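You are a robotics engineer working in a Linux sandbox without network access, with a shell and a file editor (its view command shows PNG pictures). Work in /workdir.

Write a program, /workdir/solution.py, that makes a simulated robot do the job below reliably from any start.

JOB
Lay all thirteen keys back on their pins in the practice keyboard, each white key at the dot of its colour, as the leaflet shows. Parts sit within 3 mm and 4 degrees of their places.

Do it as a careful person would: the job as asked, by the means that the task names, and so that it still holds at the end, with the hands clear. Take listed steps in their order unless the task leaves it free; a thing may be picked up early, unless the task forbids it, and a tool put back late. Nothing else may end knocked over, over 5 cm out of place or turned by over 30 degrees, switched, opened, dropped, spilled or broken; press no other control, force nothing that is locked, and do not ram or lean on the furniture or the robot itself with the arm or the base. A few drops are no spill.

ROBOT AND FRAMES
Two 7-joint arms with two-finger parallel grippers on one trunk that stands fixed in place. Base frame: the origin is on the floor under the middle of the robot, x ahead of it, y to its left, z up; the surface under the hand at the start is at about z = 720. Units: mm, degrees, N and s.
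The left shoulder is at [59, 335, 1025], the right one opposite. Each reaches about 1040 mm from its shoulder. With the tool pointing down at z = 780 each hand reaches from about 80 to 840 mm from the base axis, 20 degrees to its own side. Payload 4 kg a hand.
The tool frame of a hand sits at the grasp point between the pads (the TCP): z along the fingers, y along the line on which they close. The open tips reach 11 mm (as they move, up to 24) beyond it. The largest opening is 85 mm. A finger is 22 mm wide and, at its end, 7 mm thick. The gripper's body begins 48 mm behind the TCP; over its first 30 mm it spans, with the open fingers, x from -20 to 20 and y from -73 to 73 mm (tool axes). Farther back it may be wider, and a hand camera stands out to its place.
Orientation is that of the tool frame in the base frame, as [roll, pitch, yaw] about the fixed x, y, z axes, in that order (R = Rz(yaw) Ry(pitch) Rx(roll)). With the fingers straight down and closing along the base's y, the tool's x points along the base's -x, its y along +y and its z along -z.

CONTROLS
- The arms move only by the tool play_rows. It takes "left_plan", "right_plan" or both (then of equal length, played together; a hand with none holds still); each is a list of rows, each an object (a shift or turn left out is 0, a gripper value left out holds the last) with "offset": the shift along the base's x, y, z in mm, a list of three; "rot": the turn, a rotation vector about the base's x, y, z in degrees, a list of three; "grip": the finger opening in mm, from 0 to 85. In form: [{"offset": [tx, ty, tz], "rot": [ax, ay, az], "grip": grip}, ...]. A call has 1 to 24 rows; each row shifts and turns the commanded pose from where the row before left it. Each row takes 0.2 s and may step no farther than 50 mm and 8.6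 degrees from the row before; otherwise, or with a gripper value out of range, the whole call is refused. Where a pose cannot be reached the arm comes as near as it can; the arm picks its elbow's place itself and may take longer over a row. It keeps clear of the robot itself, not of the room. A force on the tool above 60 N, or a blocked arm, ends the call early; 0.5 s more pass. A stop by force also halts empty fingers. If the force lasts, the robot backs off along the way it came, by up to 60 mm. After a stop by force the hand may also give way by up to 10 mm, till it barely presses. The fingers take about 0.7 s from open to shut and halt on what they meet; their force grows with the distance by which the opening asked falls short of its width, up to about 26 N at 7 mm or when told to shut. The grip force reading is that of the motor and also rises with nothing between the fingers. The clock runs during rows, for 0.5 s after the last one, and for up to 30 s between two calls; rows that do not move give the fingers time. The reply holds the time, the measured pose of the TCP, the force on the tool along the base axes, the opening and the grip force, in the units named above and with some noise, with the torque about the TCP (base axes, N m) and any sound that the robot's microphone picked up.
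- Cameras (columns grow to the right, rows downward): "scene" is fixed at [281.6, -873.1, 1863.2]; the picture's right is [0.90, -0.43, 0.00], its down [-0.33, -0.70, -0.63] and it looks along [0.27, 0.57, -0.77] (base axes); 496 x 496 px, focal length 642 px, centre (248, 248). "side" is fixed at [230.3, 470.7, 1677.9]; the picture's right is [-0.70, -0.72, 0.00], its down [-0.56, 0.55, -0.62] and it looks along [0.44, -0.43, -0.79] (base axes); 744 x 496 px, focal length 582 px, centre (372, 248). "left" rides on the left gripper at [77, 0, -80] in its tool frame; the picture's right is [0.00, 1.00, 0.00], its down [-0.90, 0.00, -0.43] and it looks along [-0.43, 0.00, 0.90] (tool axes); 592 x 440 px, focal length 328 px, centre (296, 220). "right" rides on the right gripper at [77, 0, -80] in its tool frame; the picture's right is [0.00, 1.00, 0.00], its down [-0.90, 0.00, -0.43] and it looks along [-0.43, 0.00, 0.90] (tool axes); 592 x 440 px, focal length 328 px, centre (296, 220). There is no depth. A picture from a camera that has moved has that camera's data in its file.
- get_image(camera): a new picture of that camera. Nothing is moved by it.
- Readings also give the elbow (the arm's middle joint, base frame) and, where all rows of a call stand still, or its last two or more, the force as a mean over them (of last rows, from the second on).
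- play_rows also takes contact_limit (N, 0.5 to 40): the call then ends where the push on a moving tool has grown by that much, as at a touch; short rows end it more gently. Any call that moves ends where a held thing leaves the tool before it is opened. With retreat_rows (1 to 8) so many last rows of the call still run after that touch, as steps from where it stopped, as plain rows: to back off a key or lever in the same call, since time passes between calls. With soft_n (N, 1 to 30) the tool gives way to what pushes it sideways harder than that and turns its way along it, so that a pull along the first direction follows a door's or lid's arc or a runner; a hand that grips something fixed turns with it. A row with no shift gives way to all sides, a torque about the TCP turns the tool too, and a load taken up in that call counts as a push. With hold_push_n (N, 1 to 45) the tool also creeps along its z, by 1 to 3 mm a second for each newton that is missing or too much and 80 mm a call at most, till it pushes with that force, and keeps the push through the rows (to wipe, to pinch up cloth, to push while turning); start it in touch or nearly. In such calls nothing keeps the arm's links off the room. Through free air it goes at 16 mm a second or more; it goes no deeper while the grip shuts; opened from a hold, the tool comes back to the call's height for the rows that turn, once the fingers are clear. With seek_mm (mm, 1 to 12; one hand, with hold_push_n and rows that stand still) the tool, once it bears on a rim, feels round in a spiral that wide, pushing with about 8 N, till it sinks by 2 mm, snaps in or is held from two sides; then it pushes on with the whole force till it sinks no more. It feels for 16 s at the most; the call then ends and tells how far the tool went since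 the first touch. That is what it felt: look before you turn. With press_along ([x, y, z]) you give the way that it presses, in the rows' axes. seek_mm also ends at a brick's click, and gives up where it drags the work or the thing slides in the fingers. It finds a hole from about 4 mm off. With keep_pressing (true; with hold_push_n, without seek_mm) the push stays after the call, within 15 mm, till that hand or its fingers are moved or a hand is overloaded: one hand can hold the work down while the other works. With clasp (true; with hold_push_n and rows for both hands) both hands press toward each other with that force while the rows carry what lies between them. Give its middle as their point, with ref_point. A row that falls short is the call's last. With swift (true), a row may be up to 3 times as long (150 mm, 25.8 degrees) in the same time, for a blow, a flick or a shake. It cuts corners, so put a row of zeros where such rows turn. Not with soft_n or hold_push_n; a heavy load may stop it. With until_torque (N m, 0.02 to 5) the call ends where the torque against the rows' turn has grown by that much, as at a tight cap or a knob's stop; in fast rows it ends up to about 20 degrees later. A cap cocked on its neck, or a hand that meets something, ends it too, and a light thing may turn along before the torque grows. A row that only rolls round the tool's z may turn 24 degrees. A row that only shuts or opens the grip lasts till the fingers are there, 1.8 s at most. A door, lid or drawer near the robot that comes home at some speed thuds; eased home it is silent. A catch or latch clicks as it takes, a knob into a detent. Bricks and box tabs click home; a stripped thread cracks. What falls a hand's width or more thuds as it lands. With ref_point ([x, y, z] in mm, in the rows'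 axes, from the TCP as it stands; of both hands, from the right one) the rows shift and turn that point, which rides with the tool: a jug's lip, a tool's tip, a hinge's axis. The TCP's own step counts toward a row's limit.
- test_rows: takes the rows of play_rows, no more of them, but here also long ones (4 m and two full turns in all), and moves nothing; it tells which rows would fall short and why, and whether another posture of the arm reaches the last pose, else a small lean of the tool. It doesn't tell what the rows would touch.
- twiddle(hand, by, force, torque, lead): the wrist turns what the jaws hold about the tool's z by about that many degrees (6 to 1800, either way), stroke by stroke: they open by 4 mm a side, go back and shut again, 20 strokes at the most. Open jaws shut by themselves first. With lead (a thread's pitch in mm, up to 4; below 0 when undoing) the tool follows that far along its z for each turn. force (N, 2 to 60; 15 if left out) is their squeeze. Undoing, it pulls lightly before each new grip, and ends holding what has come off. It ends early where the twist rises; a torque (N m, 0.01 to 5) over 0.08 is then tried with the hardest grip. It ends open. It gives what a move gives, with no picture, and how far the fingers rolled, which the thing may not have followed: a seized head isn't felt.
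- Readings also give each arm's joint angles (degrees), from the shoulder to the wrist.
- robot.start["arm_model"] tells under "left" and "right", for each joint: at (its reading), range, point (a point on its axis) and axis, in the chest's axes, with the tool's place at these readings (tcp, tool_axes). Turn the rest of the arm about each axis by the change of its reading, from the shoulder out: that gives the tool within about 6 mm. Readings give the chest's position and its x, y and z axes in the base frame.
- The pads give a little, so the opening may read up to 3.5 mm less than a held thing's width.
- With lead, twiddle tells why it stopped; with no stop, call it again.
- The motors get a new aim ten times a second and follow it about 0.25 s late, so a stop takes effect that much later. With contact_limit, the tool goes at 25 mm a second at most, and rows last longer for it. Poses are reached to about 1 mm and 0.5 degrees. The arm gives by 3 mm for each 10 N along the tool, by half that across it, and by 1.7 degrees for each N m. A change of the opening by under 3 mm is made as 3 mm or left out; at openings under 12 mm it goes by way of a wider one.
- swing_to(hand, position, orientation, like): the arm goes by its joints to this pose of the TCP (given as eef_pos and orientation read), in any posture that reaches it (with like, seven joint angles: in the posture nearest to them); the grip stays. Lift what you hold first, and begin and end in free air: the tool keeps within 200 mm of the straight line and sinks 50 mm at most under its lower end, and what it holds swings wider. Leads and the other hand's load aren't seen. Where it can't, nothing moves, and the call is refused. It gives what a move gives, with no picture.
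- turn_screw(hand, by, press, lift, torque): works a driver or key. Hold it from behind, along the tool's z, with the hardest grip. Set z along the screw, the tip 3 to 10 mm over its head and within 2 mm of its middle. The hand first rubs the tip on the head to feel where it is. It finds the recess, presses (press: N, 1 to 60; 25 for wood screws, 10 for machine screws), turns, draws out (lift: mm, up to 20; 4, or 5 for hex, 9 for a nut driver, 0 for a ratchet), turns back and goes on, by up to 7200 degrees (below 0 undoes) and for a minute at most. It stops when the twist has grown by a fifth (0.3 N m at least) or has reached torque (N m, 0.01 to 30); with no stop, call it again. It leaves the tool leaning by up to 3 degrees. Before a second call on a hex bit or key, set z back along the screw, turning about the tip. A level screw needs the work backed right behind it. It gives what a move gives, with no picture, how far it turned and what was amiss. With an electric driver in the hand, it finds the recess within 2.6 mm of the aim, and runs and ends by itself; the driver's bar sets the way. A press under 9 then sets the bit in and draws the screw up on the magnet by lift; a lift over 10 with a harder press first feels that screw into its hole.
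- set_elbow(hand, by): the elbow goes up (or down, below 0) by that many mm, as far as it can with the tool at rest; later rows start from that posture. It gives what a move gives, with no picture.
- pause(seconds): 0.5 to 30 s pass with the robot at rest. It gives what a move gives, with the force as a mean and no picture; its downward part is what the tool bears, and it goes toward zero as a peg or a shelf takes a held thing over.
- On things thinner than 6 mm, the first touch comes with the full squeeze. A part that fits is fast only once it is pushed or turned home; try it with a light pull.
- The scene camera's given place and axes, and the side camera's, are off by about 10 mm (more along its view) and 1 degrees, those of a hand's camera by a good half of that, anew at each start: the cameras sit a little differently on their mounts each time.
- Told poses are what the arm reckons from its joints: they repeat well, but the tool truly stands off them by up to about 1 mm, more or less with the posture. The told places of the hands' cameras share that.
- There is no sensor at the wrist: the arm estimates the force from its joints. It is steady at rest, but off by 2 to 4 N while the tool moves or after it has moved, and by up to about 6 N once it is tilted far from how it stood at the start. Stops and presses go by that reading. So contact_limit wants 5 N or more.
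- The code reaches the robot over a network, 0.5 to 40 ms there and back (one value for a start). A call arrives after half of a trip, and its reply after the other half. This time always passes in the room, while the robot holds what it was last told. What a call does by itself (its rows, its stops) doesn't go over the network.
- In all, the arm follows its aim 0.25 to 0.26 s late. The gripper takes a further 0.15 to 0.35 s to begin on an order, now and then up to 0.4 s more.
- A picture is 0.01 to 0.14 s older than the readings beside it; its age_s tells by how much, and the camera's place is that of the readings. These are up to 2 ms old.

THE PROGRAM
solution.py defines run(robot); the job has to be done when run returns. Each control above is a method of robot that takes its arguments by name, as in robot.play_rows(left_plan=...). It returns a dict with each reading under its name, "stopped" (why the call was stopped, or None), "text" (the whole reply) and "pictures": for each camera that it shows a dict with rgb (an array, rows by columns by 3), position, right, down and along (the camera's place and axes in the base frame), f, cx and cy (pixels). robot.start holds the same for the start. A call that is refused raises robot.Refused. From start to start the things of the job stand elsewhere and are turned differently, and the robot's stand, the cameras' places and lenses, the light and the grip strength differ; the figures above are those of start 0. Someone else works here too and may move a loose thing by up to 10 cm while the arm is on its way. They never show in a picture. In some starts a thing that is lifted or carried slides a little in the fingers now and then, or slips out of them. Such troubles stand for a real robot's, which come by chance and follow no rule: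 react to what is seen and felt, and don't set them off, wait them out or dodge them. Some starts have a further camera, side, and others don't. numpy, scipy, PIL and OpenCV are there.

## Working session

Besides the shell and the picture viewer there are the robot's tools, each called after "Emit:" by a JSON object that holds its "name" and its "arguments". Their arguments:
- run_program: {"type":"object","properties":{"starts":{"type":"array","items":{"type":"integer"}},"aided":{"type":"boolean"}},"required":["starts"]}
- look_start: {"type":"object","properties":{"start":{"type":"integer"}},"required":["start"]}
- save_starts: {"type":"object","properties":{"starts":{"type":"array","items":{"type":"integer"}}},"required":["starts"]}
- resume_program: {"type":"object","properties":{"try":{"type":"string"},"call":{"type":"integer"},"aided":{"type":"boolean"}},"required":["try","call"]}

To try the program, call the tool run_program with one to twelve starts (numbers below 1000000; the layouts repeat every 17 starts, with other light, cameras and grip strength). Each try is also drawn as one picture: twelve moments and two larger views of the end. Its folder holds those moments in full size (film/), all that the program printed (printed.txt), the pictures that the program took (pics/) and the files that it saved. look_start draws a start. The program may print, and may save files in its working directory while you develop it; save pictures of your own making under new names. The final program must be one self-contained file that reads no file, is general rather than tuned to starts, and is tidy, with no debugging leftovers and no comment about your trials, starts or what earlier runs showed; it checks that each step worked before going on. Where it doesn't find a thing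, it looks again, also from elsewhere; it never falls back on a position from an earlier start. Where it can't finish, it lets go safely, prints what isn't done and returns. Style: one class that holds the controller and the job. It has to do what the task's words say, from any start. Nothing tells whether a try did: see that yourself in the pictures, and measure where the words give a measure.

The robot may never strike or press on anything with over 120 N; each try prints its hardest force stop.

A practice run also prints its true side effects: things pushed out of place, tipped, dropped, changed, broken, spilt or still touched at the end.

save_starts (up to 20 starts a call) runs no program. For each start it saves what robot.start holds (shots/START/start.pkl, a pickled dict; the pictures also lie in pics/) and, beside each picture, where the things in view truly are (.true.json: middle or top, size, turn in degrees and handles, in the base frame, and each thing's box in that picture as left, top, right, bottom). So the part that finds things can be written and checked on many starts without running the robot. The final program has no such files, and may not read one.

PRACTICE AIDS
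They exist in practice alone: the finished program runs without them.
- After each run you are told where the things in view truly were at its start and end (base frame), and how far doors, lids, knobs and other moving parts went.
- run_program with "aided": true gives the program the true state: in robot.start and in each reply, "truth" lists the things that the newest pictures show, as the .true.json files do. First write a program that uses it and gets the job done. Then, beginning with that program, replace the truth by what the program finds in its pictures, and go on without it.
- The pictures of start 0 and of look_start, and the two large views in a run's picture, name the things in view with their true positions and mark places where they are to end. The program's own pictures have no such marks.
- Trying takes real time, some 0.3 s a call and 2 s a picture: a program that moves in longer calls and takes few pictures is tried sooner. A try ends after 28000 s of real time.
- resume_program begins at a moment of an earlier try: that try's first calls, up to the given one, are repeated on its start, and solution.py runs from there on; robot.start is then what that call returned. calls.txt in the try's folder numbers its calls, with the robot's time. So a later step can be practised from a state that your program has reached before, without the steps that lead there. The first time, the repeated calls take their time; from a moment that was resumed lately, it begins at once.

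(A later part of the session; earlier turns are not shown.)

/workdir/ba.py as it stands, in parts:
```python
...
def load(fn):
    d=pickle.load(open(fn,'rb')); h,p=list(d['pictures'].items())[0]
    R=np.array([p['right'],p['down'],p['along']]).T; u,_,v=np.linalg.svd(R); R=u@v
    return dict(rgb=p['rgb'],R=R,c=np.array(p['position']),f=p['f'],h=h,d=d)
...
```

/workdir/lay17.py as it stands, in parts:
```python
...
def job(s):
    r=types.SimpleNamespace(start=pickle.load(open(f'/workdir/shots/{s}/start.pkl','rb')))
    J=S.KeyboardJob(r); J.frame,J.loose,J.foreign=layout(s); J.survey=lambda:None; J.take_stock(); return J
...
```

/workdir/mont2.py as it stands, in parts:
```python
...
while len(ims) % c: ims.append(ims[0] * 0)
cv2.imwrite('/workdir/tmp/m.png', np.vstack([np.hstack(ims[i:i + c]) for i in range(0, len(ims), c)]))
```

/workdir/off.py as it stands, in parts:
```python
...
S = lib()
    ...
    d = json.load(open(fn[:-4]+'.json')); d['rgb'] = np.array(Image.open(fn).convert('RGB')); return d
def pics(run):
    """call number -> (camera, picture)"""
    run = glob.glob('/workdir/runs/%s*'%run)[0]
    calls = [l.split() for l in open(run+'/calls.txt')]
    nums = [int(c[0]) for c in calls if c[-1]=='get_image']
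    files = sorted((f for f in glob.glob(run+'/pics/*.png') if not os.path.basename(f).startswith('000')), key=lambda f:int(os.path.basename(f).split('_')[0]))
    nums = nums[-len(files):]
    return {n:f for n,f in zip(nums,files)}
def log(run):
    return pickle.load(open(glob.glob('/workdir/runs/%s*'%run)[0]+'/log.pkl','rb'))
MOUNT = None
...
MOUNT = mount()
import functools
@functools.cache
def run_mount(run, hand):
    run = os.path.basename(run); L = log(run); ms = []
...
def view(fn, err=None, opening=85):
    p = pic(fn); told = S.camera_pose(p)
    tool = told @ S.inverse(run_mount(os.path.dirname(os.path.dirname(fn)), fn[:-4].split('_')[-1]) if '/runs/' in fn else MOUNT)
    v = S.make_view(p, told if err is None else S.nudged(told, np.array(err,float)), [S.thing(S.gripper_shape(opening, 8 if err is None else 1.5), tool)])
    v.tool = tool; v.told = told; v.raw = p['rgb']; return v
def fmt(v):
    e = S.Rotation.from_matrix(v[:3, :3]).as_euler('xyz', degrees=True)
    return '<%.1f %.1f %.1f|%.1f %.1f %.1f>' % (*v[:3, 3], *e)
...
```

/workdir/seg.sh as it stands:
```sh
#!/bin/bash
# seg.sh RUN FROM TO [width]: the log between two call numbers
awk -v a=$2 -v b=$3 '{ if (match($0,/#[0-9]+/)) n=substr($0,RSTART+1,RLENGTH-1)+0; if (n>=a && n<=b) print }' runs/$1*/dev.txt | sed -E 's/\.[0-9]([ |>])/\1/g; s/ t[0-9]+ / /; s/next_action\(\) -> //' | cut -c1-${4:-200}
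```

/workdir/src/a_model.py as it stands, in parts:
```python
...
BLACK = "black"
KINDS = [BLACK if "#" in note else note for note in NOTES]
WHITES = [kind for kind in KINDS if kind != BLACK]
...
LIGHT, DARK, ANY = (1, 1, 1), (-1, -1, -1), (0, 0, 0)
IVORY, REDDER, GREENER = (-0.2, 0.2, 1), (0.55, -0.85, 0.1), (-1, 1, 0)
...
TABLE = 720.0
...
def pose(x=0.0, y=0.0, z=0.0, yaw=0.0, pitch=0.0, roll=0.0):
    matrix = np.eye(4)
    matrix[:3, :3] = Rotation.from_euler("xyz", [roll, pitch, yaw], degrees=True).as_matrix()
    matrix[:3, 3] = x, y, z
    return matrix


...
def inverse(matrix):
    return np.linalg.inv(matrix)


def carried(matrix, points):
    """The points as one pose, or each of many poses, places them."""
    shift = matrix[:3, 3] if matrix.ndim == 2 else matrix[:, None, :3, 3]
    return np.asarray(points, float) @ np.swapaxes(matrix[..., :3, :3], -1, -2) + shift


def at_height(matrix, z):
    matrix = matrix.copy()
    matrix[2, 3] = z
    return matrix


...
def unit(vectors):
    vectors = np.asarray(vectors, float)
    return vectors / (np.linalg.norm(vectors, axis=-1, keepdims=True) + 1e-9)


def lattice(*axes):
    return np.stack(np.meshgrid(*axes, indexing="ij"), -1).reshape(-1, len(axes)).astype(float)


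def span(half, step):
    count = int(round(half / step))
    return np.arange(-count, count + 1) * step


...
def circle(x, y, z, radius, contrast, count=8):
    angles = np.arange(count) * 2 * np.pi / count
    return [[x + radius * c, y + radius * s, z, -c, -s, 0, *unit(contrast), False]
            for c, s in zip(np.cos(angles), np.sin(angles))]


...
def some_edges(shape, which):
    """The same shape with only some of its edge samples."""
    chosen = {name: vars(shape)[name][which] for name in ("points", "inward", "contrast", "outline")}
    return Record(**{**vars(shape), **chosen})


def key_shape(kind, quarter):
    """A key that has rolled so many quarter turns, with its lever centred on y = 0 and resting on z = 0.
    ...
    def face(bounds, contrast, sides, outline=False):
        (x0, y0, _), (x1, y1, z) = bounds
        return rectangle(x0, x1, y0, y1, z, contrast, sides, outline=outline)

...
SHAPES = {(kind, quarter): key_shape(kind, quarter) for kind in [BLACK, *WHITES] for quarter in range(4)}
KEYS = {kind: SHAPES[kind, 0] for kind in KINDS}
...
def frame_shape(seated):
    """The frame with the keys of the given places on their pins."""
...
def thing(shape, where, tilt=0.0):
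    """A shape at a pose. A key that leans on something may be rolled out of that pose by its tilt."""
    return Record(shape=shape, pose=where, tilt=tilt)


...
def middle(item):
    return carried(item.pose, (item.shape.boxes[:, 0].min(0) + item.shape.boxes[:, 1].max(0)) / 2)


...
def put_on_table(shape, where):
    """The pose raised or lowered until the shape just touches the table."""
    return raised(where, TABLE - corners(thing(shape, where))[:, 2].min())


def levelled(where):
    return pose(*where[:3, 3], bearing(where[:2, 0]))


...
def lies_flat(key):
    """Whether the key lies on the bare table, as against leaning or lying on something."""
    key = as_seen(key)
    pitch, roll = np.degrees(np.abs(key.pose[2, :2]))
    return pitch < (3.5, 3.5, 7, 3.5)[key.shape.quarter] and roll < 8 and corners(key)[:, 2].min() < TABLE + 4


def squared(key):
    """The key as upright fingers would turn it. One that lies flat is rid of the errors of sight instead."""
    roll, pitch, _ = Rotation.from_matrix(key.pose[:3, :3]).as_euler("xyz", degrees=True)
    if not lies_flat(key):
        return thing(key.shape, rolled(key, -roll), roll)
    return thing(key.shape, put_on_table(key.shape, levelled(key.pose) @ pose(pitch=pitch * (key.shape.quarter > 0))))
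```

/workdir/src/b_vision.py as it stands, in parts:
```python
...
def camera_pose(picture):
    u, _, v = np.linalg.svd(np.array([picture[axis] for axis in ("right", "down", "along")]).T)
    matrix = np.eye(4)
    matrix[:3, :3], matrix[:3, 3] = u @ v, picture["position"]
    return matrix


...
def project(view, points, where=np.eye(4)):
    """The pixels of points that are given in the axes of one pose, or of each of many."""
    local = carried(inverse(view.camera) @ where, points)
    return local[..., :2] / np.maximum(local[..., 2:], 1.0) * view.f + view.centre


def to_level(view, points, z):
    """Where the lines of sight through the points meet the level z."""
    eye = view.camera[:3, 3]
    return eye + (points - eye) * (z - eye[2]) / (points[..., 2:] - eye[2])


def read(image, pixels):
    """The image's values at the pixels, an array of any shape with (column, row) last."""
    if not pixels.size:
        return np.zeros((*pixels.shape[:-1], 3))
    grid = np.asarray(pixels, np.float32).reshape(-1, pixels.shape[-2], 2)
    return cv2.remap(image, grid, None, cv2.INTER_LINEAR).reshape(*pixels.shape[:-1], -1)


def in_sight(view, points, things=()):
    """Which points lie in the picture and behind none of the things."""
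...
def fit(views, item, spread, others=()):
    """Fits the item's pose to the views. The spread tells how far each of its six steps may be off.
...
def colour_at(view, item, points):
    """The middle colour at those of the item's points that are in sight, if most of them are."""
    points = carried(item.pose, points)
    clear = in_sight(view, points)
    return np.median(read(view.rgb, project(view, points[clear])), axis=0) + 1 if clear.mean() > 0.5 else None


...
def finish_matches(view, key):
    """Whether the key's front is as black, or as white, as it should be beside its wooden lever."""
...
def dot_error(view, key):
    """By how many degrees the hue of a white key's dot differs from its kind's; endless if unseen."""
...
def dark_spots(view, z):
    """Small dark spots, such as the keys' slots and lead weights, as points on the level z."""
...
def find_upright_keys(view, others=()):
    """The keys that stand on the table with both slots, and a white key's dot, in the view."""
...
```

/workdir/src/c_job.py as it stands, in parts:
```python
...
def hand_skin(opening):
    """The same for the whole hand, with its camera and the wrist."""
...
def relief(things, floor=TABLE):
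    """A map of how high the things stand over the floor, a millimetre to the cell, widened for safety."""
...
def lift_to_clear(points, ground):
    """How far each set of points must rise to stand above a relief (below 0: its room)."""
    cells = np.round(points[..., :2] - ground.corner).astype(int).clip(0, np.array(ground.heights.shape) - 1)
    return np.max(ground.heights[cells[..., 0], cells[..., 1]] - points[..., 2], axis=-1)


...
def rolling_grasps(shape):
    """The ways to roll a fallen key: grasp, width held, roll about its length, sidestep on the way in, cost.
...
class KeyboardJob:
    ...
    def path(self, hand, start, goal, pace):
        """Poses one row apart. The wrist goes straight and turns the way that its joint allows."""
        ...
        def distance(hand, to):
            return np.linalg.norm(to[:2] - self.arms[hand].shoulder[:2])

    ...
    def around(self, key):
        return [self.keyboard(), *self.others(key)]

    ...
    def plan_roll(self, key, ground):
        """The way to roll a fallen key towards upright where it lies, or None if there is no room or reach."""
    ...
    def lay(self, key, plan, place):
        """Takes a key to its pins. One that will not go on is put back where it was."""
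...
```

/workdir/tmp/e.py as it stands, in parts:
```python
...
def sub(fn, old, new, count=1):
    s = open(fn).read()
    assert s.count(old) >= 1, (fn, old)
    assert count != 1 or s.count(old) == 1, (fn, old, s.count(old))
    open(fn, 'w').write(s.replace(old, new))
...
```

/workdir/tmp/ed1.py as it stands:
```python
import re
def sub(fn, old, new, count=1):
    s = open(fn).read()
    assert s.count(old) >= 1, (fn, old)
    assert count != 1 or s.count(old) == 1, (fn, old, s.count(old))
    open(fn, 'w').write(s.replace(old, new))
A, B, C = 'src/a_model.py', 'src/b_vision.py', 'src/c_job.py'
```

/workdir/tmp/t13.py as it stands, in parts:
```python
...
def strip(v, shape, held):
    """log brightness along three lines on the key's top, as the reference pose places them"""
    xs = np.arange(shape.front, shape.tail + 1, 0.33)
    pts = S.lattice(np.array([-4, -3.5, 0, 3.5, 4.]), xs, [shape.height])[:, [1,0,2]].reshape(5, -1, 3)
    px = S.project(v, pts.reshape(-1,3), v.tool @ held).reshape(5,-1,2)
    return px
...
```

```bash
cd /workdir && cat lay17.py; grep -m1 "survey" runs/016_start97/dev.txt | cut -c1-500
```

```text
from off import *
import sys,time
def layout(s):
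    lists=[[t for t in json.load(open(f))['things']] for f in glob.glob(f'/workdir/shots/{s}/pics/*.true.json')]
    lists.sort(key=lambda l:-len(l)); idn=lambda t:(t['name'],tuple(t['centre']))
    m=list(lists[0])
    for l in lists[1:]:
        for i,t in enumerate(l):
            ids=[idn(x) for x in m]
            if idn(t) not in ids:
                m.insert(ids.index(idn(l[i-1]))+1 if i else 0,t)
    fr=[t for t in m if t['name']=='keyboard frame'][0]
    W=[t for t in m if t['name']=='white key']; B=[t for t in m if t['name']=='black key']
    keys=[]
    for kind,t in list(zip(S.WHITES,W))+[('black',t) for t in B]:
        sh=S.KEYS[kind]; k=S.thing(sh,S.pose(*t['centre'][:2],720,t['yaw']+90)); 
        k.pose=k.pose@S.pose(*-(S.middle(S.thing(sh,np.eye(4)))*(1,1,0))); k.merit=1; keys.append(k)
    return S.pose(*fr['centre'][:2],720,fr['yaw']+90),keys,[t for t in m if 'key' not in t['name']]
def job(s):
    r=types.SimpleNamespace(start=pickle.load(open(f'/workdir/shots/{s}/start.pkl','rb')))
    J=S.KeyboardJob(r); J.frame,J.loose,J.foreign=layout(s); J.survey=lambda:None; J.take_stock(); return J
if __name__=='__main__':
  for s in map(int,sys.argv[1:]):
    J=job(s); t=time.time()
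    out=[]
    for f in J.foreign:
        c=S.carried(S.pose(*f['centre'],f['yaw']),S.lattice(*[np.linspace(-a/2,a/2,7) for a in f['size'][:2]],[0]))
        out.append('%s %.0f h%.0f pk%.0f'%(f['name'].split()[-1],J.outside(c).min(),f['foot_top_z'][1]-720,min(np.linalg.norm(c[:,:2]-(400,y),axis=1).min() for y in (440,-440))))
    print('layout',s,len(J.loose),fmt(J.frame),J.hands_for(J.frame[:3,3]),'|',', '.join(out))
    line=[]; fall=[]
    for place in range(13):
        if not J.candidates(place): J.seated+=(place,); continue
        key=J.candidates(place)[0]
        r=''
        for q in (1,3):
            sh=S.SHAPES[key.shape.kind,q]; f=S.thing(sh,S.put_on_table(sh,key.pose@S.pose(y=4*(q-2))))
            J.loose=J.others(key)+[f]
            st=J.way_for(f,J.around(f),J.roll,J.plan_roll); tag={'roll':'r','relay':'M','drag':'D'}[st[0].__name__] if st else 'O' if J.make_room(f,J.roll,J.plan_roll) else 'X'
            r+=tag
            J.loose=J.others(f)+[key]
        fall.append(r)
        p=J.plan_lay(key,S.relief(J.around(key)),place); tag=''
        if p is None:
            pl=lambda k,a:J.plan_lay(k,a,place)
            p=J.plan_relay(key,J.around(key),pl); tag='RELAY'
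            if p: key.pose=p.goal; p=pl(key,S.relief(J.around(key)))
        line.append('%s%s'%(tag,'NONE' if p is None else '%s%.0f/%d'%(p.hand[0],p.cost,p.play)))
        J.loose=J.others(key); J.seated+=(place,)
    print('    ',' '.join(line)); print('    ',' '.join(fall),'%.0fs'%(time.time()-t),flush=True)
#33 t72 survey() -> None missing []; high C/0(675,-365,0) E/0(722,19,-4) black/0(703,-477,-8) black/0(722,231,6) black/0(680,74,-12) G/0(712,180,-2) black/0(758,-328,-1) black/0(724,389,12) D/0(692,-418,1) A/0(720,-278,4) low C/0(839,293,-7) F/0(690,-535,5) B/0(692,140,-1)
```

```bash
cd /workdir && cat > tmp/t31.py <<'EOF'
import sys; sys.path.insert(0,'/workdir')
from lay17 import *
for s,kind,q,P in ((12,'E',3,S.pose(668,76,725,-1,2)),(10,'A',1,S.pose(698,-142,722,1,0.4))):
    J=job(s); J.loose=[k for k in J.loose if abs(S.middle(k)[1]-P[1,3])>58]
    sh=S.SHAPES[kind,q]
    if s==10: J.frame=S.pose(638,21,720,2)
    for name,p in (('seen',S.squared(S.thing(sh,P)).pose),('level',S.put_on_table(sh,S.levelled(P)))):
        key=S.thing(sh,p); ground=S.relief(J.around(key)); print(kind,name,fmt(p),S.lies_flat(key),J.plan_roll(key,ground) is not None)
        for grasp,width,roll,side,cost in S.rolling_grasps(sh)[:2]:
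            pts=S.carried(key.pose@S.pose(y=side)@grasp,S.hand_skin(width+8)); print('   ',S.lift_to_clear(pts,ground).round(2), (pts[:,2].min()-720).round(2))
EOF
python3 tmp/t31.py; python3 - <<'EOF'
import pickle
st=pickle.load(open('/workdir/shots/2/start.pkl','rb'))
print(st['arm_model']['right']['range'], st['arm_model']['left']['range'])
EOF
```

```text
E seen <668.0 76.0 726.2|0.0 2.0 -1.0> True False
    -6.93 6.93
    -6.93 6.93
E level <668.0 76.0 729.4|0.0 0.0 -1.0> True True
    -10.85 10.85
    -10.85 10.85
A seen <698.0 -142.0 722.7|0.0 0.4 1.0> True True
    -3.69 3.69
    -3.69 3.69
A level <698.0 -142.0 723.4|0.0 0.0 1.0> True True
    -4.47 4.47
    -4.47 4.47
[[-175.0, 175.0], [-126.0, 126.0], [-175.0, 175.0], [2.0, 145.0], [-175.0, 175.0], [-117.0, 117.0], [-175.0, 175.0]] [[-175.0, 175.0], [-126.0, 126.0], [-175.0, 175.0], [2.0, 145.0], [-175.0, 175.0], [-117.0, 117.0], [-175.0, 175.0]]
```

```bash
cd /workdir && F='check_hold.*True|frame_in.*<.*-> <|sits|on_pins.*True|lower_onto|inspect.*True|swing'; ./seg.sh 016_start89 56 80 170 | grep -vE "$F|search_at"; echo; ./seg.sh 016_start89 140 165 250 | grep -vE "$F" | head -12;  echo; ./seg.sh 016_start89 679 699 250 | grep -vE "$F" | tail -4
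```

```text
#59 set_down(right, <783 -184 720|0 0 -46>) -> True 
#59 relay(B/0<656 -272 720|0 0 -46> s=1.00 n=115, plan(right c=12 tip=[-108.    5.    8.] 180 -15 0>)) -> True 
#61 [roll low C/3<675 -334 720|0 0 -48> plan(right c=3 tip=[ 0. 20.  3.] 180 10 90>)] 
#68 take(low C/3<676 -333 720|-0 0 -49>, plan(right c=3 tip=[ 0. 20.  3.] 180 10 90>)) -> True s=0.91 n=77 w=18 q=[2.6, 68.5, -3.4, 45.6, 9.2, 74.5, 33.4]
#70 move(right, <666 -341 759|-180 -61 41>) -> False at <667 -341 768|179 -59 41> q=[-60.0, 83.0, -59.9, 103.3, 11.0, -0.5, 78.9] F=[4.2, 3.7, 17.3]
#73 move(right, <667 -341 812|179 -58 41>) -> False at <666 -341 800|179 -62 42> q=[-62.3, 82.4, -63.4, 103.9, 11.5, 2.0, 78.3] F=[5.3, -1.9, 0.5]
#73 roll(low C/3<676 -333 720|-0 0 -49>, plan(right c=3 tip=[ 0. 20.  3.] 180 10 90>)) -> False 
#75 [relay low C/0<672 -339 720|0 0 -50> s=1.00 n=115 plan(right c=16 tip=[-136.   -5.    8.] 180 -15 0>)] 

#140 INJECT carry of black at <44 99 82|-0 -0 -0> seated 1
#146 inspect([1]) -> False 
#146 lay(black/0<772 -251 720|0 -0 -48> s=1.00 n=79, plan(right c=25 tip=[-59.   0.   6.] 180 -15 0>)) -> False 
   fallen [148, 150, 152]: black/3<611 -405 735|-6 -8 -49> s=0.80 n=79 -> black/3<608 -407 742|-20 1 -48> s=0.72 n=79 merit 0.72
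   fallen [148, 154, 156]: black/0<617 -397 725|7 2 -48> s=0.71 n=91 -> black/0<622 -394 721|21 0 -49> s=0.72 n=79 merit 0.72
#156 search_at([ 587.83 -420.81  720.  ]) -> None missing []; E/0(611,-363,-50) G/0(726,-256,-46) A/0(365,-540,-48) black/0(642,-339,-47) black/0(265,-732,-46) high C/0(350,-660,-46) black/0(361,-604,-50) B/0(779,-173,-47) D/0(275,-681,-45) F/0(233,-
#156 [lay{'place': 1} black/0<648 -346 720|-0 0 -46> s=1.00 n=79 plan(right c=17 tip=[7. 0. 7.] 180 -20 0>)] 
#164 take(black/0<649 -345 720|-0 -0 -46> s=1.00 n=79, plan(right c=17 tip=[7. 0. 7.] 180 -20 0>)) -> True s=0.97 n=73 w=12 q=[25.2, 54.3, 31.1, 92.0, -18.7, 27.1, -39.5]

#695 search_at([ 675.79 -286.63  720.  ]) -> None missing []; black/0(596,-404,-47)
#695 survey() -> None missing []; black/0(596,-404,-47)
#695 None 
real 1782 s, cpu 261 s, sim 1259 s
```

```bash
cd /workdir && F='check_hold.*True|frame_in.*<.*-> <|sits|on_pins.*True|lower_onto|inspect.*True|swing.*True'; grep -B3 -A6 -m1 REFUSED runs/016_start100/dev.txt | cut -c1-170; echo; ./seg.sh 016_start100 236 295 190 | grep -vE "$F|search_at"; echo; ./seg.sh 016_start100 320 345 170 | grep -vE "$F"
```

```text
#114 t244 search_at([ 581.68 -168.89  720.  ]) -> None missing ['G']; black/0(687,-294,-38) high C/0(385,-648,-37) A/0(450,-560,-41) D/0(350,-673,-38) black/0(749,-162,-3
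#116 t248 search_at([ 439.51 -349.69  720.  ]) -> None missing ['G', 'black']; black/0(687,-294,-38) high C/0(385,-648,-37) D/0(350,-673,-38) black/0(749,-162,-35) black/
#121 t269 move(right, <305.3 -383.0 929.0|180.0 -0.0 -12.2>) -> False at <191.1 -255.6 920.8|-179.6 -12.0 86.4> q=[-83.2, 36.3, -124.7, 144.9, 27.3, 51.4, 25.2] F=[1.4, -
   REFUSED swing_to it found no way there; nothing moved
#122 t270 swing(right, <48.6 -318.5 910.0|180.0 -40.0 -45.8>) -> False 
#123 t271 move(right, <191.1 -255.6 920.8|-179.6 -12.0 86.4>) -> False at <184.7 -251.8 922.3|-179.7 -12.0 89.4> q=[-81.8, 36.6, -125.9, 145.0, 26.7, 52.0, 26.1] F=[2.1, 
   REFUSED swing_to it found no way there; nothing moved
#124 t272 swing(right, <48.6 -318.5 910.0|180.0 -40.0 -45.8>) -> False 
#125 t273 move(right, <48.6 -318.5 898.2|180.0 -40.0 -45.8>) -> False at <178.9 -247.3 923.6|-179.3 -12.5 92.8> q=[-80.8, 36.8, -126.1, 144.9, 25.5, 52.3, 29.0] F=[0.4, -
#125 t273 travel(right, <48.6 -318.5 898.2|180.0 -40.0 -45.8>) -> False 

#249 [roll G/3<642 -326 721|0 0 -43> plan(right c=5 tip=[ 0. 20.  4.] 180 15 90>)] 
   STOP #255 stopped in row 7 (right hand): the force on the tool changed by as much as was asked; the 
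#255 move(right, <659 -308 748|-179 15 49>) -> False at <661 -308 758|-178 15 48> q=[7.2, 65.5, 1.3, 51.3, 8.5, 75.3, 39.2] F=[1.0, -0.1, -0.1]
#257 take(G/3<639 -330 721|0 0 -41>, plan(right c=5 tip=[ 0. 20.  4.] 180 15 90>)) -> False s=0.84 n=77 w=26 q=[7.2, 61.8, 1.1, 49.9, 8.5, 80.4, 40.0]
#257 roll(G/3<639 -330 721|0 0 -41>, plan(right c=5 tip=[ 0. 20.  4.] 180 15 90>)) -> False 
   fallen [259, 261, 263]: high C/3<641 -328 717|-1 4 -43> s=1.00 n=96 -> E/3<642 -327 725|3 2 -43> s=0.99 n=97 merit 0.99
   fallen [259, 265, 267]: high C/2<637 -320 689|-1 4 -43> s=0.80 n=115 -> high C/2<635 -311 720|23 4 -43> s=0.68 n=115 merit 0.68
   fallen [259, 269, 271]: black/0<525 -308 740|3 5 145> s=0.58 n=79 -> black/0<507 -301 696|6 -10 143> s=0.48 n=76 merit 0.48
#271 [roll E/3<642 -327 725|0 2 -43> plan(right c=6 tip=[ 0. 20.  4.] 180 15 90>)] 
#278 take(E/3<641 -327 725|0 2 -42>, plan(right c=6 tip=[ 0. 20.  4.] 180 15 90>)) -> True s=0.99 n=83 w=18 q=[4.6, 66.9, -3.4, 49.6, 11.2, 76.9, 37.6]
#280 move(right, <647 -322 763|-180 -57 46>) -> False at <649 -324 770|179 -55 47> q=[-57.4, 77.9, -57.3, 103.1, 2.5, 5.2, 85.6] F=[2.3, -4.1, 9.9]
#283 move(right, <649 -324 816|179 -55 47>) -> False at <647 -322 808|179 -57 46> q=[-59.3, 75.2, -60.2, 104.9, 1.9, 6.2, 83.8] F=[0.7, -3.9, -2.9]
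#283 roll(E/3<641 -327 725|0 2 -42>, plan(right c=6 tip=[ 0. 20.  4.] 180 15 90>)) -> False 
   fallen [285, 287, 289]: black/0<675 -252 767|10 -0 141> s=0.75 n=76 -> black/0<668 -254 759|37 -2 140> s=0.39 n=73 merit 0.39
#289 [lay{'place': 4} E/0<654 -318 720|0 -0 -42> s=1.00 n=115 plan(right c=20 tip=[60.  0.  7.] 180 -20 0>)] 

#320 INJECT carry of black at <47 3 81|0 -0 -0> seated 5
#326 inspect([6]) -> False 
#326 lay(black/0<691 -303 720|-0 -0 -37> s=1.00 n=88, plan(right c=12 tip=[23.  0.  6.] 180 -15 0>)) -> False 
   fallen [328, 330, 332]: black/3<584 -438 706|-17 -9 -37> s=0.70 n=79 -> black/1<587 -429 722|32 2 -36> s=0.41 n=79 merit 0.41
#332 search_at([ 543.49 -434.72  720.  ]) -> None missing ['F', 'black', 'black', 'high C']; black/0(328,-702,-39) A/0(457,-560,-40) G/0(735,-211,-40) B/0(703,-250,-40)
#332 [lay{'place': 6} black/0<336 -707 720|0 -0 -38> s=1.00 n=79 plan(right c=12 tip=[23.  0.  6.] 180 -15 0>)] 
#340 take(black/0<334 -708 720|-0 -0 -38> s=1.00 n=79, plan(right c=12 tip=[23.  0.  6.] 180 -15 0>)) -> True s=1.00 n=69 w=12 q=[-56.8, 42.3, -0.2, 114.7, -27.4, 9.7, 44
```

```bash
cd /workdir && cat > tmp/t32.py <<'EOF'
# montage: first search picture after each injected drop that ended on something
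import sys,re; sys.path.insert(0,'/workdir')
from off import *
ims=[]
for run in sorted(glob.glob('runs/016*')):
    r=os.path.basename(run); L=log(r); P=pics(r); txt=open(run+'/dev.txt').read().split('\n')
    for i,l in enumerate(txt):
        if 'INJECT' in l:
            n0=int(l.split()[0][1:])
            nl=int(next(x for x in txt[i:] if ' lay(' in x).split()[0][1:])
            n=min(k for k in P if k>nl)
            T=[t for t in L[n-1][2]['truth'] if 'key' in t['name'] and 'board' not in t['name'] and (t['tilt']>1 and t['foot_top_z'][1]>752 or t['centre'][2]>763)]
            if T:
                print(r[4:],n,l.split(' of ')[1][:7],[(t['name'][0],[int(c) for c in t['centre']],t['tilt']) for t in T])
                v=view(P[n]); c=S.project(v,np.array([T[-1]['centre']]))[0].astype(int)
                im=np.pad(cv2.imread(P[n]),((200,200),(200,200),(0,0)))[c[1]+200-165:c[1]+200+165,c[0]+200-110:c[0]+200+110].copy()
                cv2.putText(im,r[9:]+'#%d'%n,(3,15),0,0.55,(0,0,255),2); ims.append(im)
while len(ims)%6: ims.append(ims[0]*0)
cv2.imwrite('tmp/m.png',cv2.resize(np.vstack([np.hstack(ims[i:i+6]) for i in range(0,len(ims),6)]),None,fx=1.3,fy=1.3))
EOF
python3 tmp/t32.py
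```

```text
Traceback (most recent call last):
  File "/workdir/tmp/t32.py", line 12, in <module>
    T=[t for t in L[n-1][2]['truth'] if 'key' in t['name'] and 'board' not in t['name'] and (t['tilt']>1 and t['foot_top_z'][1]>752 or t['centre'][2]>763)]
                  ~~~~~~~~~^^^^^^^^^
KeyError: 'truth'
```

View /workdir/tmp/m.png

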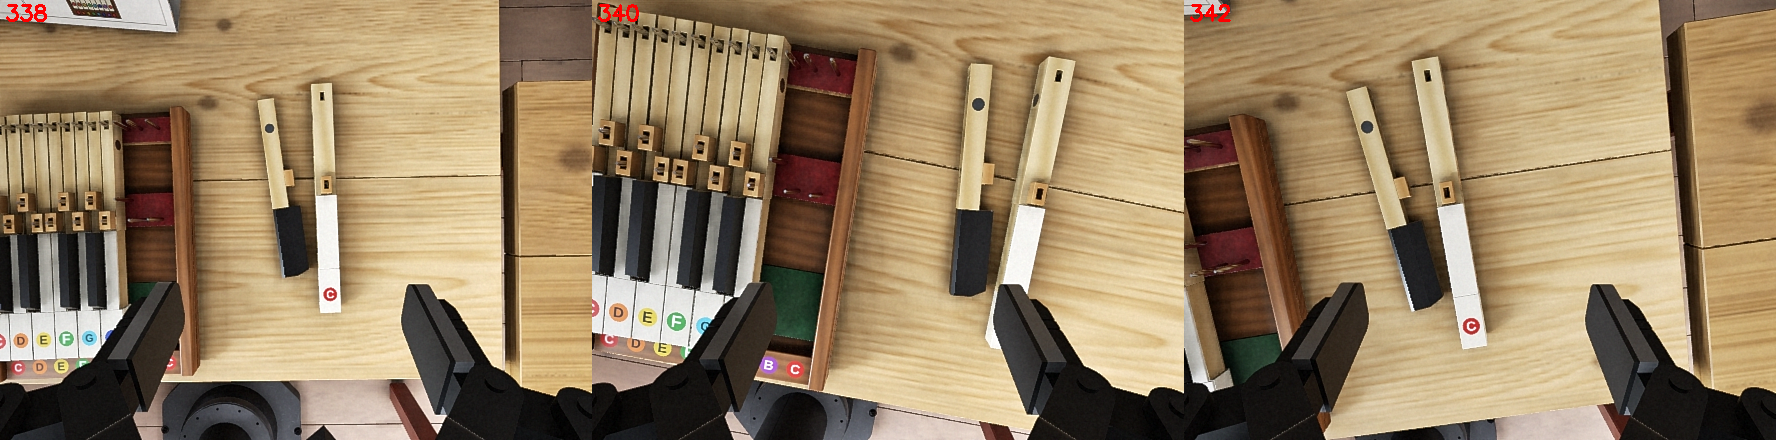

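```bash
cd /workdir && python3 - <<'EOF'
s=open('off.py').read()
s=s.replace("""    run = glob.glob('/workdir/runs/%s*'%run)[0]
    calls = [l.split() for l in open(run+'/calls.txt')]
    nums = [int(c[0]) for c in calls if c[-1]=='get_image']
""","""    nums = [i+1 for i,c in enumerate(log(run)) if c[0]=='get_image']
    run = glob.glob('/workdir/runs/%s*'%run)[0]
""")
s=s.replace("""def log(run):
    return pickle.load(open(glob.glob('/workdir/runs/%s*'%run)[0]+'/log.pkl','rb'))""","""import functools, re
@functools.cache
def log(run):
    return [c for c in pickle.load(open(glob.glob('/workdir/runs/%s*'%run)[0]+'/log.pkl','rb')) if c[2] is not None]
@functools.cache
def text(run):
    return open(glob.glob('/workdir/runs/%s*'%run)[0]+'/dev.txt').read().split('\\n')
def parse(t):
    v=[float(x) for x in re.split(r'[ |]',t.strip('<>'))]; return S.pose(*v[:3],v[5],v[4],v[3])
def state(run,n):
    '''mount errors, frame pose and seated places at call n'''
    err={}; frame=None; seated=set()
    for l in text(run):
        m=re.match(r'#(\\d+) ',l)
        if not m: continue
        if int(m.group(1))>=n: break
        m=re.search(r'calibrate\\((\\w+)\\) -> True \\[(.*)\\] (<.*>)',l)
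        if m: err[m.group(1)]=[float(x) for x in m.group(2).split()]; frame=parse(m.group(3))
        m=re.search(r'frame_in.*-> (<.*?>)',l)
        if m and err: frame=S.at_height(S.levelled(parse(m.group(1))),720)
        m=re.search(r'inspect\\(\\[(\\d+)\\]\\) -> True',l)
        if m: seated.add(int(m.group(1)))
    return err,frame,tuple(sorted(seated))
def view_at(run,n):
    fn=pics(run)[n]; hand=fn[:-4].split('_')[-1]; L=log(run)
    op=next(L[k][2][hand+'_gripper_width'] for k in range(n-2,-1,-1) if hand+'_gripper_width' in L[k][2])
    v=view(fn,state(run,n)[0].get(hand),op); v.truth=L[n-1][2].get('truth'); v.n=n; return v""")
s=s.replace("def pics(run):","import functools\n@functools.cache\ndef pics(run):")
open('off.py','w').write(s)
EOF
python3 tmp/t32.py
```

```text
start100 328 black a [('b', [556, -424, 779], 144)]
start100 405 black a [('b', [556, -424, 779], 143)]
start100 417 G at <4 [('b', [556, -424, 779], 143)]
start85 163 black a [('b', [697, 72, 747], 36)]
start85 363 black a [('b', [707, -128, 784], 59), ('b', [697, 72, 747], 36)]
start85 499 black a [('b', [694, -4, 792], 1)]
start87 87 black a [('b', [275, 738, 762], 6)]
start87 252 D at <3 [('w', [429, 512, 787], 64)]
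start89 148 black a [('b', [613, -391, 737], 17), ('b', [600, -405, 749], 38)]
start89 239 D at <2 [('w', [434, -537, 764], 15), ('b', [613, -391, 737], 17), ('b', [600, -405, 749], 38)]
start92 71 low C a [('w', [709, 10, 778], 47)]
start92 207 black a [('b', [659, -71, 788], 57)]
start92 353 G at <2 [('w', [696, 54, 782], 50)]
start92 560 black a [('w', [696, 54, 782], 50), ('b', [678, 68, 786], 53)]
start95 185 F at <2 [('w', [660, -5, 777], 71)]
start97 47 low C a [('w', [731, 32, 746], 7)]Traceback (most recent call last):
  File "/workdir/tmp/t32.py", line 19, in <module>
    cv2.imwrite('tmp/m.png',cv2.resize(np.vstack([np.hstack(ims[i:i+6]) for i in range(0,len(ims),6)]),None,fx=1.3,fy=1.3))
                                       ~~~~~~~~~^^^^^^^^^^^^^^^^^^^^^^^^^^^^^^^^^^^^^^^^^^^^^^^^^^^^^^
    return _nx.concatenate(arrs, 0, dtype=dtype, casting=casting)
           ~~~~~~~~~~~~~~~^^^^^^^^^^^^^^^^^^^^^^^^^^^^^^^^^^^^^^^
ValueError: all the input array dimensions except for the concatenation axis must match exactly, but along dimension 1, the array at index 0 has size 1184 and the array at index 1 has size 1320
```

View /workdir/tmp/m.png

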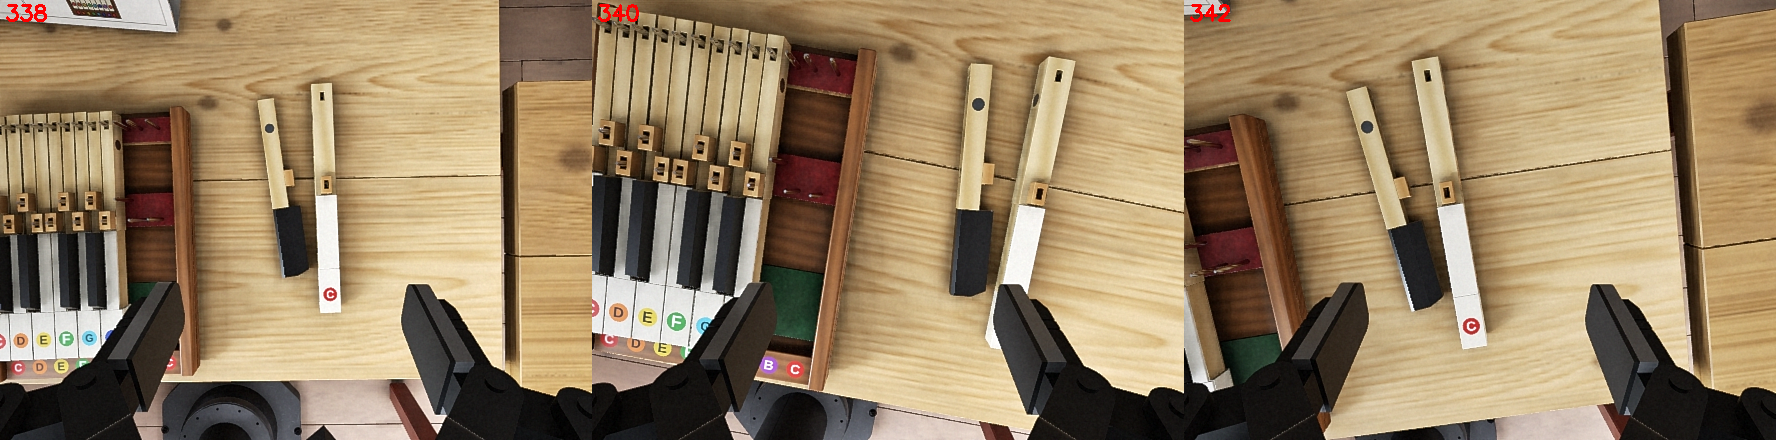

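```bash
cd /workdir && cat > tmp/t33.py <<'EOF'
import sys,re; sys.path.insert(0,'/workdir')
from off import *
CASES=[('100',328,(556,-424,779)),('85',163,(697,72,747)),('85',363,(707,-128,784)),('85',499,(694,-4,792)),('87',87,(275,738,762)),('87',252,(429,512,787)),('89',148,(600,-405,749)),('92',71,(709,10,778)),('92',207,(659,-71,788)),('92',353,(696,54,782)),('95',185,(660,-5,777)),('97',47,(731,32,746))]
if __name__=='__main__':
  ims=[]
  for r,n,c in CASES:
    v=view_at('016_start'+r,n); c=S.project(v,np.array([c]))[0].astype(int)
    im=np.pad(v.raw[...,::-1],((400,400),(400,400),(0,0)))[c[1]+400-165:c[1]+400+165,c[0]+400-100:c[0]+400+100].copy()
    cv2.putText(im,r+'#%d'%n,(3,15),0,0.55,(0,0,255),2); ims.append(im)
  cv2.imwrite('tmp/m.png',cv2.resize(np.vstack([np.hstack(ims[i:i+6]) for i in range(0,len(ims),6)]),None,fx=1.4,fy=1.4,interpolation=cv2.INTER_CUBIC))
EOF
python3 tmp/t33.py && echo ok
```

```text
ok
```

View /workdir/tmp/m.png

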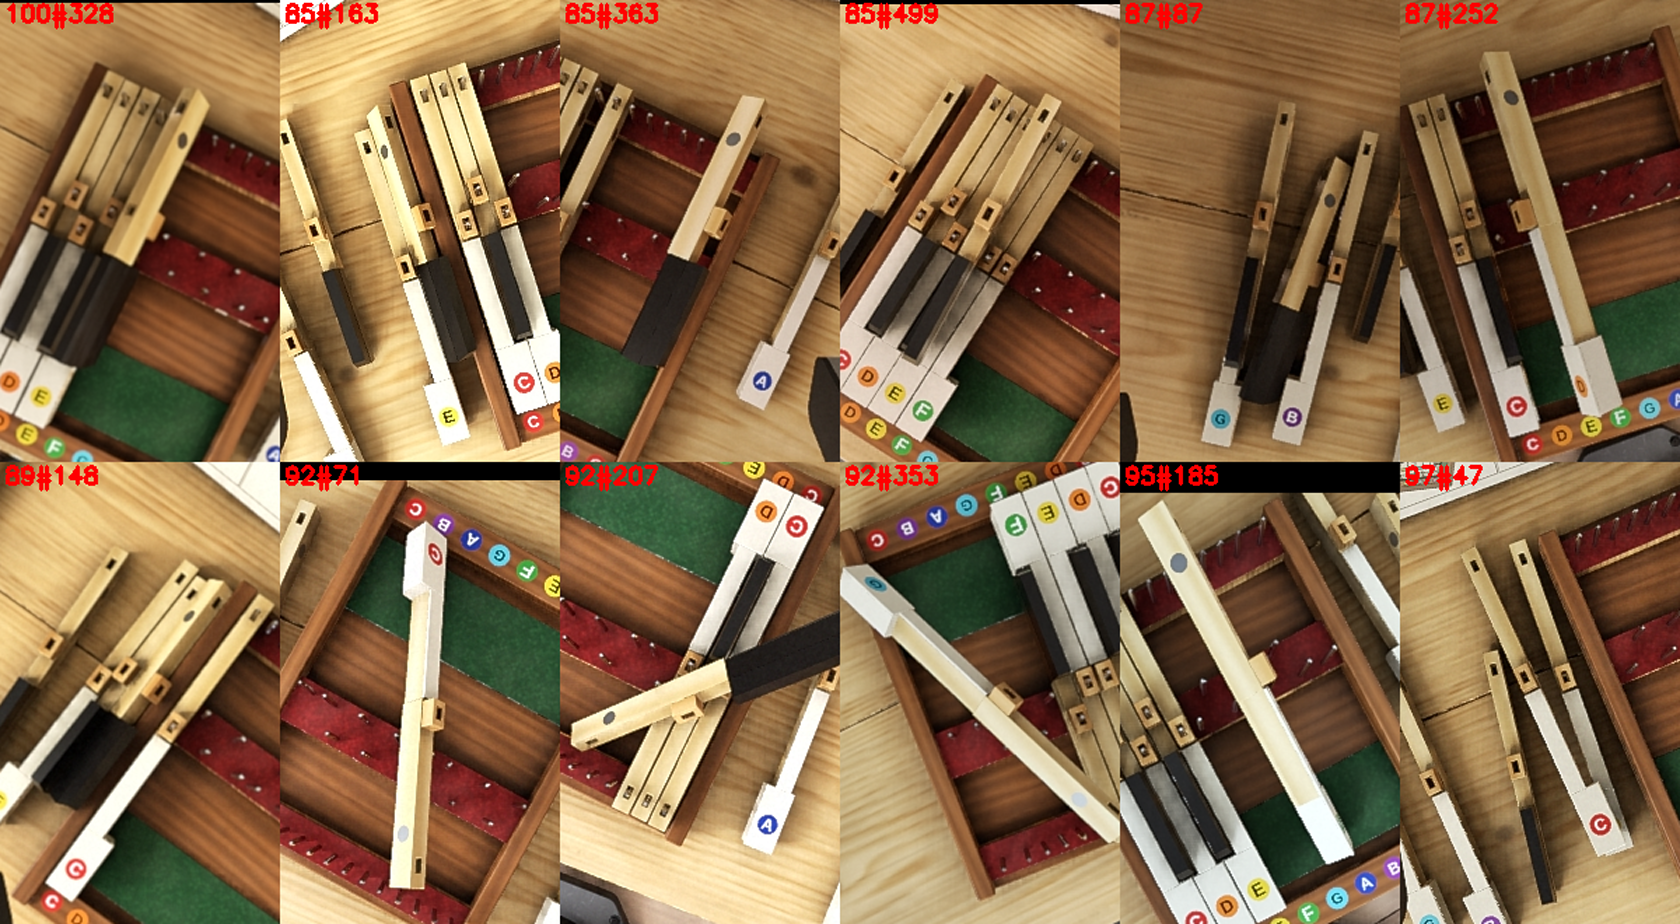

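```bash
cd /workdir && cat > tmp/t34.py <<'EOF'
# undisturbed upright keys that the first survey views missed, and why
import sys,re; sys.path.insert(0,'/workdir')
from off import *
tot=0; miss=0
for run in sorted(glob.glob('runs/01[56]*')):
    r=os.path.basename(run); ns=[]; last=0
    for l in text(r):
        if 'calibrate' in l or 'search_at' in l:
            n=int(l.split()[0][1:])
            if 'search_at' in l: ns.append(min(k for k in pics(r) if k>last))
            last=n
        if 'survey' in l: break
    for n in ns[:6]:
        v=view_at(r,n); _,frame,_=state(r,n); kb=S.thing(S.frame_shape(()),frame)
        F=S.find_upright_keys(v,[kb])
        for t in v.truth:
            if t['name'] not in('white key','black key'): continue
            best=None
            for kind in (['black'] if t['name'][0]=='b' else S.WHITES):
                sh=S.KEYS[kind]; k=S.thing(sh,S.pose(*t['centre'][:2],720,t['yaw']+90)@S.pose(*-(S.middle(S.thing(sh,np.eye(4)))*(1,1,0))))
                pts=S.carried(k.pose,[(0,0,28.5),(sh.guide,0,18.5)]+([(-119,sh.head_y,20.5)] if kind!='black' else [(-70,0,31.5)]))
                pts=np.vstack([pts+d for d in ((9,9,0),(-9,-9,0),(9,-9,0),(-9,9,0))])
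                if not S.in_sight(v,pts).all(): best=None; break
                if any(np.linalg.norm(S.middle(f)[:2]-t['centre'][:2])<5 for f in F): tot+=1; best=None; break
                f=S.fit([v],k,S.ON_TABLE,[kb]); f.e=S.dot_error(v,f)
                if best is None or f.score-min(f.e,60)/150>best.score-min(best.e,60)/150: best=f
            if best:
                miss+=1; sp=S.dark_spots(v,743); m=S.to_level(v,S.carried(best.pose,[(0,0,28),best.shape.mark]),743)
                w,fi=S.colour_at(v,best,best.shape.wood),S.colour_at(v,best,best.shape.finish)
                print(r[9:],n,best.shape.kind,'s%.2f e%.0f'%(best.score,best.e),'fin',S.finish_matches(v,best),'spots',len(sp),S.spatial.distance.cdist(m,sp).min(1).round(0),'px',S.project(v,m)[0].astype(int),w.astype(int) if w is not None else w,fi.astype(int) if fi is not None else fi)
print(tot,miss)
EOF
python3 tmp/t34.py > tmp/o.txt; wc -l tmp/o.txt; tail -1 tmp/o.txt; awk 'NR%2==0' tmp/o.txt | head -45
```

```text
2 tmp/o.txt
381 1
381 1
```

```bash
cd /workdir && cat tmp/o.txt; for r in 100 85 99; do grep -E "search_at|survey" runs/016_start$r/dev.txt | head -7 | sed -E 's/;.*//' | cut -c1-150; done; python3 - <<'EOF'
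from off import *
print(sorted(pics('016_start100'))[:14])
EOF
```

```text
74 46 black s0.74 e0 fin True spots 104 [0. 0.] px [517 183] [190 151  93] [40 35 30]
381 1
#20 t41 search_at([ 678.83 -207.12  720.  ]) -> None missing ['low C', 'D', 'F', 'black', 'black', 'A', 'black', 'high C']
#22 t48 search_at([802.45 -49.9  720.  ]) -> None missing ['D', 'F', 'black', 'A', 'black', 'high C']
#25 t56 search_at([ 320.32 -663.05  720.  ]) -> None missing ['F', 'A']
#27 t62 search_at([ 382.13 -584.44  720.  ]) -> None missing ['F']
#36 t84 search_at([ 239.96 -765.24  720.  ]) -> None missing ['black']
#38 t90 search_at([ 740.64 -128.51  720.  ]) -> None missing ['black']
#44 t109 search_at([ 518.12 -411.5   720.  ]) -> None missing ['E', 'black', 'B']
#20 t45 search_at([ 623.18 -354.73  720.  ]) -> None missing ['low C', 'black', 'E', 'black', 'G', 'black', 'A', 'black', 'B']
#36 t79 search_at([685.43 221.92 720.  ]) -> None missing ['A', 'black']
#38 t86 search_at([706.9  420.76 720.  ]) -> None missing ['A', 'black']
#40 t91 search_at([696.16 321.34 720.  ]) -> None missing ['A', 'black']
#46 t109 search_at([719.78 540.07 720.  ]) -> None missing ['A', 'black']
#49 t117 search_at([ 633.92 -255.31  720.  ]) -> None missing ['A']
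#51 t123 search_at([ 609.23 -483.98  720.  ]) -> None missing []
#20 t45 search_at([ 692.15 -421.74  720.  ]) -> None missing ['low C', 'E', 'black', 'G', 'black', 'A', 'black', 'B']
#36 t78 search_at([664.22 157.59 720.  ]) -> None missing ['A']
#38 t84 search_at([654.59 357.36 720.  ]) -> None missing ['A']
#44 t95 search_at([659.41 257.47 720.  ]) -> None missing ['A']
#46 t100 search_at([648.82 477.22 720.  ]) -> None missing ['A']
#49 t108 search_at([ 687.33 -321.86  720.  ]) -> None missing []
#49 t108 survey() -> None missing []
[5, 6, 8, 10, 12, 14, 16, 18, 20, 22, 25, 27, 32, 34]
```

```bash
cd /workdir && cp -r src src_v5 && cat tmp/ed1.py > tmp/e.py && cat >> tmp/e.py <<'EOF'
# --- model: face normals, whole-key outlines
sub(A, '''IVORY, REDDER, GREENER = (-0.2, 0.2, 1), (0.55, -0.85, 0.1), (-1, 1, 0)''',
'''IVORY, GREYER, REDDER, GREENER = (-0.2, 0.2, 1), (-1, -0.2, 0.7), (0.55, -0.85, 0.1), (-1, 1, 0)''')
sub(A, '''                  outline=samples[:, 9] > 0, **more)''', '''                  outline=samples[:, 9] > 0, facing=np.tile((0.0, 0.0, 1.0), (len(samples), 1)), **more)''')
sub(A, '''("points", "inward", "contrast", "outline")}''', '''("points", "inward", "contrast", "outline", "facing")}''')
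sub(A, '''circle(*mark, 5.2, DARK, 12)''', '''circle(*mark, 5.2, GREYER, 12)''')
sub(A, '''guide=guide, head_y=head_y, mark=np.array(mark),''', '''guide=guide, head_y=head_y, mark=np.array(mark), roll=roll,''')
sub(A, '''SHAPES = {(kind, quarter): key_shape(kind, quarter) for kind in [BLACK, *WHITES] for quarter in range(4)}
KEYS = {kind: SHAPES[kind, 0] for kind in KINDS}
''', '''def all_round_shape(kind):
    """A key seen from any side: the marks on its four long faces, and their edges where these are outlines."""
    faces = [SHAPES[kind, quarter] for quarter in range(4)]
    points = np.vstack([carried(inverse(face.roll), face.points) for face in faces])
    inward = np.vstack([face.inward @ face.roll[:3, :3] for face in faces])
    facing = np.vstack([face.facing @ face.roll[:3, :3] for face in faces])
    contrast = np.vstack([face.contrast for face in faces])
    outline = np.concatenate([face.outline for face in faces]) | np.all(contrast == unit(LIGHT), axis=1)
    return Record(**{**vars(faces[0]), "points": points, "inward": inward, "facing": facing,
                     "contrast": contrast, "outline": outline})


SHAPES = {(kind, quarter): key_shape(kind, quarter) for kind in [BLACK, *WHITES] for quarter in range(4)}
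KEYS = {kind: SHAPES[kind, 0] for kind in KINDS}
ALL_ROUND = {kind: all_round_shape(kind) for kind in KEYS}
''')
sub(B, '''    backed = np.sum((eye - shape.points) * shape.inward, axis=1) < -3
    outside = carried(item.pose, shape.points - 0.7 * shape.inward + (0, 0, 0.3))
    return some_edges(shape, in_sight(view, outside, (item, *others)) & ~(shape.outline & backed))''',
'''    backed = np.sum((eye - shape.points) * shape.inward, axis=1) < -3
    slant = np.sum(unit(eye - shape.points) * shape.facing, axis=1)
    shown = np.where(shape.outline, ~backed & (slant > 0), slant > 0.25)
    outside = carried(item.pose, shape.points - 0.7 * shape.inward + 0.3 * shape.facing)
    return some_edges(shape, shown & in_sight(view, outside, (item, *others)))''')
sub(B, '''np.cross(edges.inward, (0, 0, 1))''', '''np.cross(edges.inward, edges.facing)''')
EOF
python3 tmp/e.py
cat > tmp/cases.py <<'EOF'
# builds the list of fallen-key cases: three consecutive search views that show a key out of its upright rest
import sys,re; sys.path.insert(0,'/workdir')
from off import *
def odd(t,frame):
    if t['name'] not in ('white key','black key'): return False
    z=t['centre'][2]
    return t['tilt']>5 or z>763 or 738<z<758
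def build(prefixes):
    out=[]
    for run in sorted(sum((glob.glob('runs/%s*'%p) for p in prefixes),[])):
        r=os.path.basename(run); L=log(r); P=pics(r); seen={}
        ns=[n for n in sorted(P) if L[n-1][1]['camera'] in ('left','right') and L[n-2][2].get(L[n-1][1]['camera']+'_gripper_width',0)>80]
        for n in ns:
            cam=json.load(open(P[n][:-4]+'.json')); v=types.SimpleNamespace(camera=S.camera_pose(cam),f=cam['f'],centre=np.array([cam['cx'],cam['cy']]))
            if L[n-1][1]['camera'] not in state(r,n)[0]: continue
            for t in L[n-1][2]['truth']:
                if odd(t,None):
                    p=S.project(v,np.array([t['centre']]))[0]
                    if abs(p[0]-296)<150 and 110<p[1]<290: seen.setdefault((t['name'],tuple(t['centre']),t['tilt']),[]).append(n)
        done=[]
        for (name,c,tilt),nn in seen.items():
            if len(nn)>=3 and not any(np.linalg.norm(np.subtract(c,d))<8 for d in done): out.append((r,nn[:3],name,c,tilt)); done.append(c)
    return out
if __name__=='__main__':
    C=build(sys.argv[1:]); pickle.dump(C,open('tmp/cases.pkl','wb')); print(len(C), sum(c[3][2]>738 for c in C))
EOF
python3 tmp/cases.py 015 016
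```

```text
65 15
```

```bash
cd /workdir && cat > tmp/newfind.py <<'EOF'
def spottiness(view):
    """An image of how much each pixel is the middle of a spot that is darker or greyer than wood."""
    warmth = np.log(np.maximum(view.rgb[..., 0] - 0.6 * view.rgb[..., 2], 0) + 15)
    scales = []
    for size in (2.0, 3.5):
        down, across = np.gradient(cv2.GaussianBlur(warmth, (0, 0), size))
        (vv, uv), uu = np.gradient(down), np.gradient(across, axis=1)
        scales.append(size ** 2 * (uu + vv - np.hypot(uu - vv, 2 * uv)) / 2)
    return np.sqrt(np.clip(np.max(scales, axis=0), 0, None)).astype(np.float32)


def find_marks(views, centre):
    """The points above the table at which the views agree on such a spot, the clearest first."""
    grid = centre[0] + span(240, 2), centre[1] + span(240, 2), np.arange(TABLE, TABLE + 96, 4)
    points = lattice(*grid).reshape(len(grid[0]), -1, 3)
    votes = np.sort([read(spottiness(view), project(view, points))[..., 0] for view in views], axis=0)
    votes = votes[:-1].sum(0).reshape([len(axis) for axis in grid])
    peaks = (votes == ndimage.maximum_filter(votes, (5, 5, 7))) & (votes > 0.2)
    peaks[..., :2] = False
    return points.reshape(*votes.shape, 3)[peaks][np.argsort(-votes[peaks])]
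EOF
cat > tmp/t35.py <<'EOF'
import sys,time; sys.path.insert(0,'/workdir')
from off import *
exec(open('tmp/newfind.py').read(),S.__dict__)
C=pickle.load(open('tmp/cases.pkl','rb'))
ims=[]
for i,(r,ns,name,c,tilt) in enumerate(C):
    if c[2]<738: continue
    V=[view_at(r,n) for n in ns]; t=time.time(); M=S.find_marks(V,c); t=time.time()-t
    v=V[0]; im=cv2.resize(v.raw[...,::-1],None,fx=1.3,fy=1.3)
    for j,p in enumerate(S.project(v,M[:70])): cv2.circle(im,tuple(((p+.5)*1.3).astype(int)),3,(0,255,0) if j<35 else (255,0,255),1)
    p=(S.project(v,np.array([c]))[0]*1.3).astype(int)
    im=np.pad(im,((400,400),(400,400),(0,0)))[p[1]+400-200:p[1]+400+200,p[0]+400-110:p[0]+400+110].copy(); cv2.putText(im,'%d n=%d'%(i,len(M)),(3,15),0,0.55,(0,0,255),2); ims.append(im)
print(t)
while len(ims)%8: ims.append(ims[0]*0)
cv2.imwrite('tmp/m.png',np.vstack([np.hstack(ims[i:i+8]) for i in range(0,len(ims),8)]))
EOF
python3 tmp/t35.py
```

```text
0.28749513626098633
```

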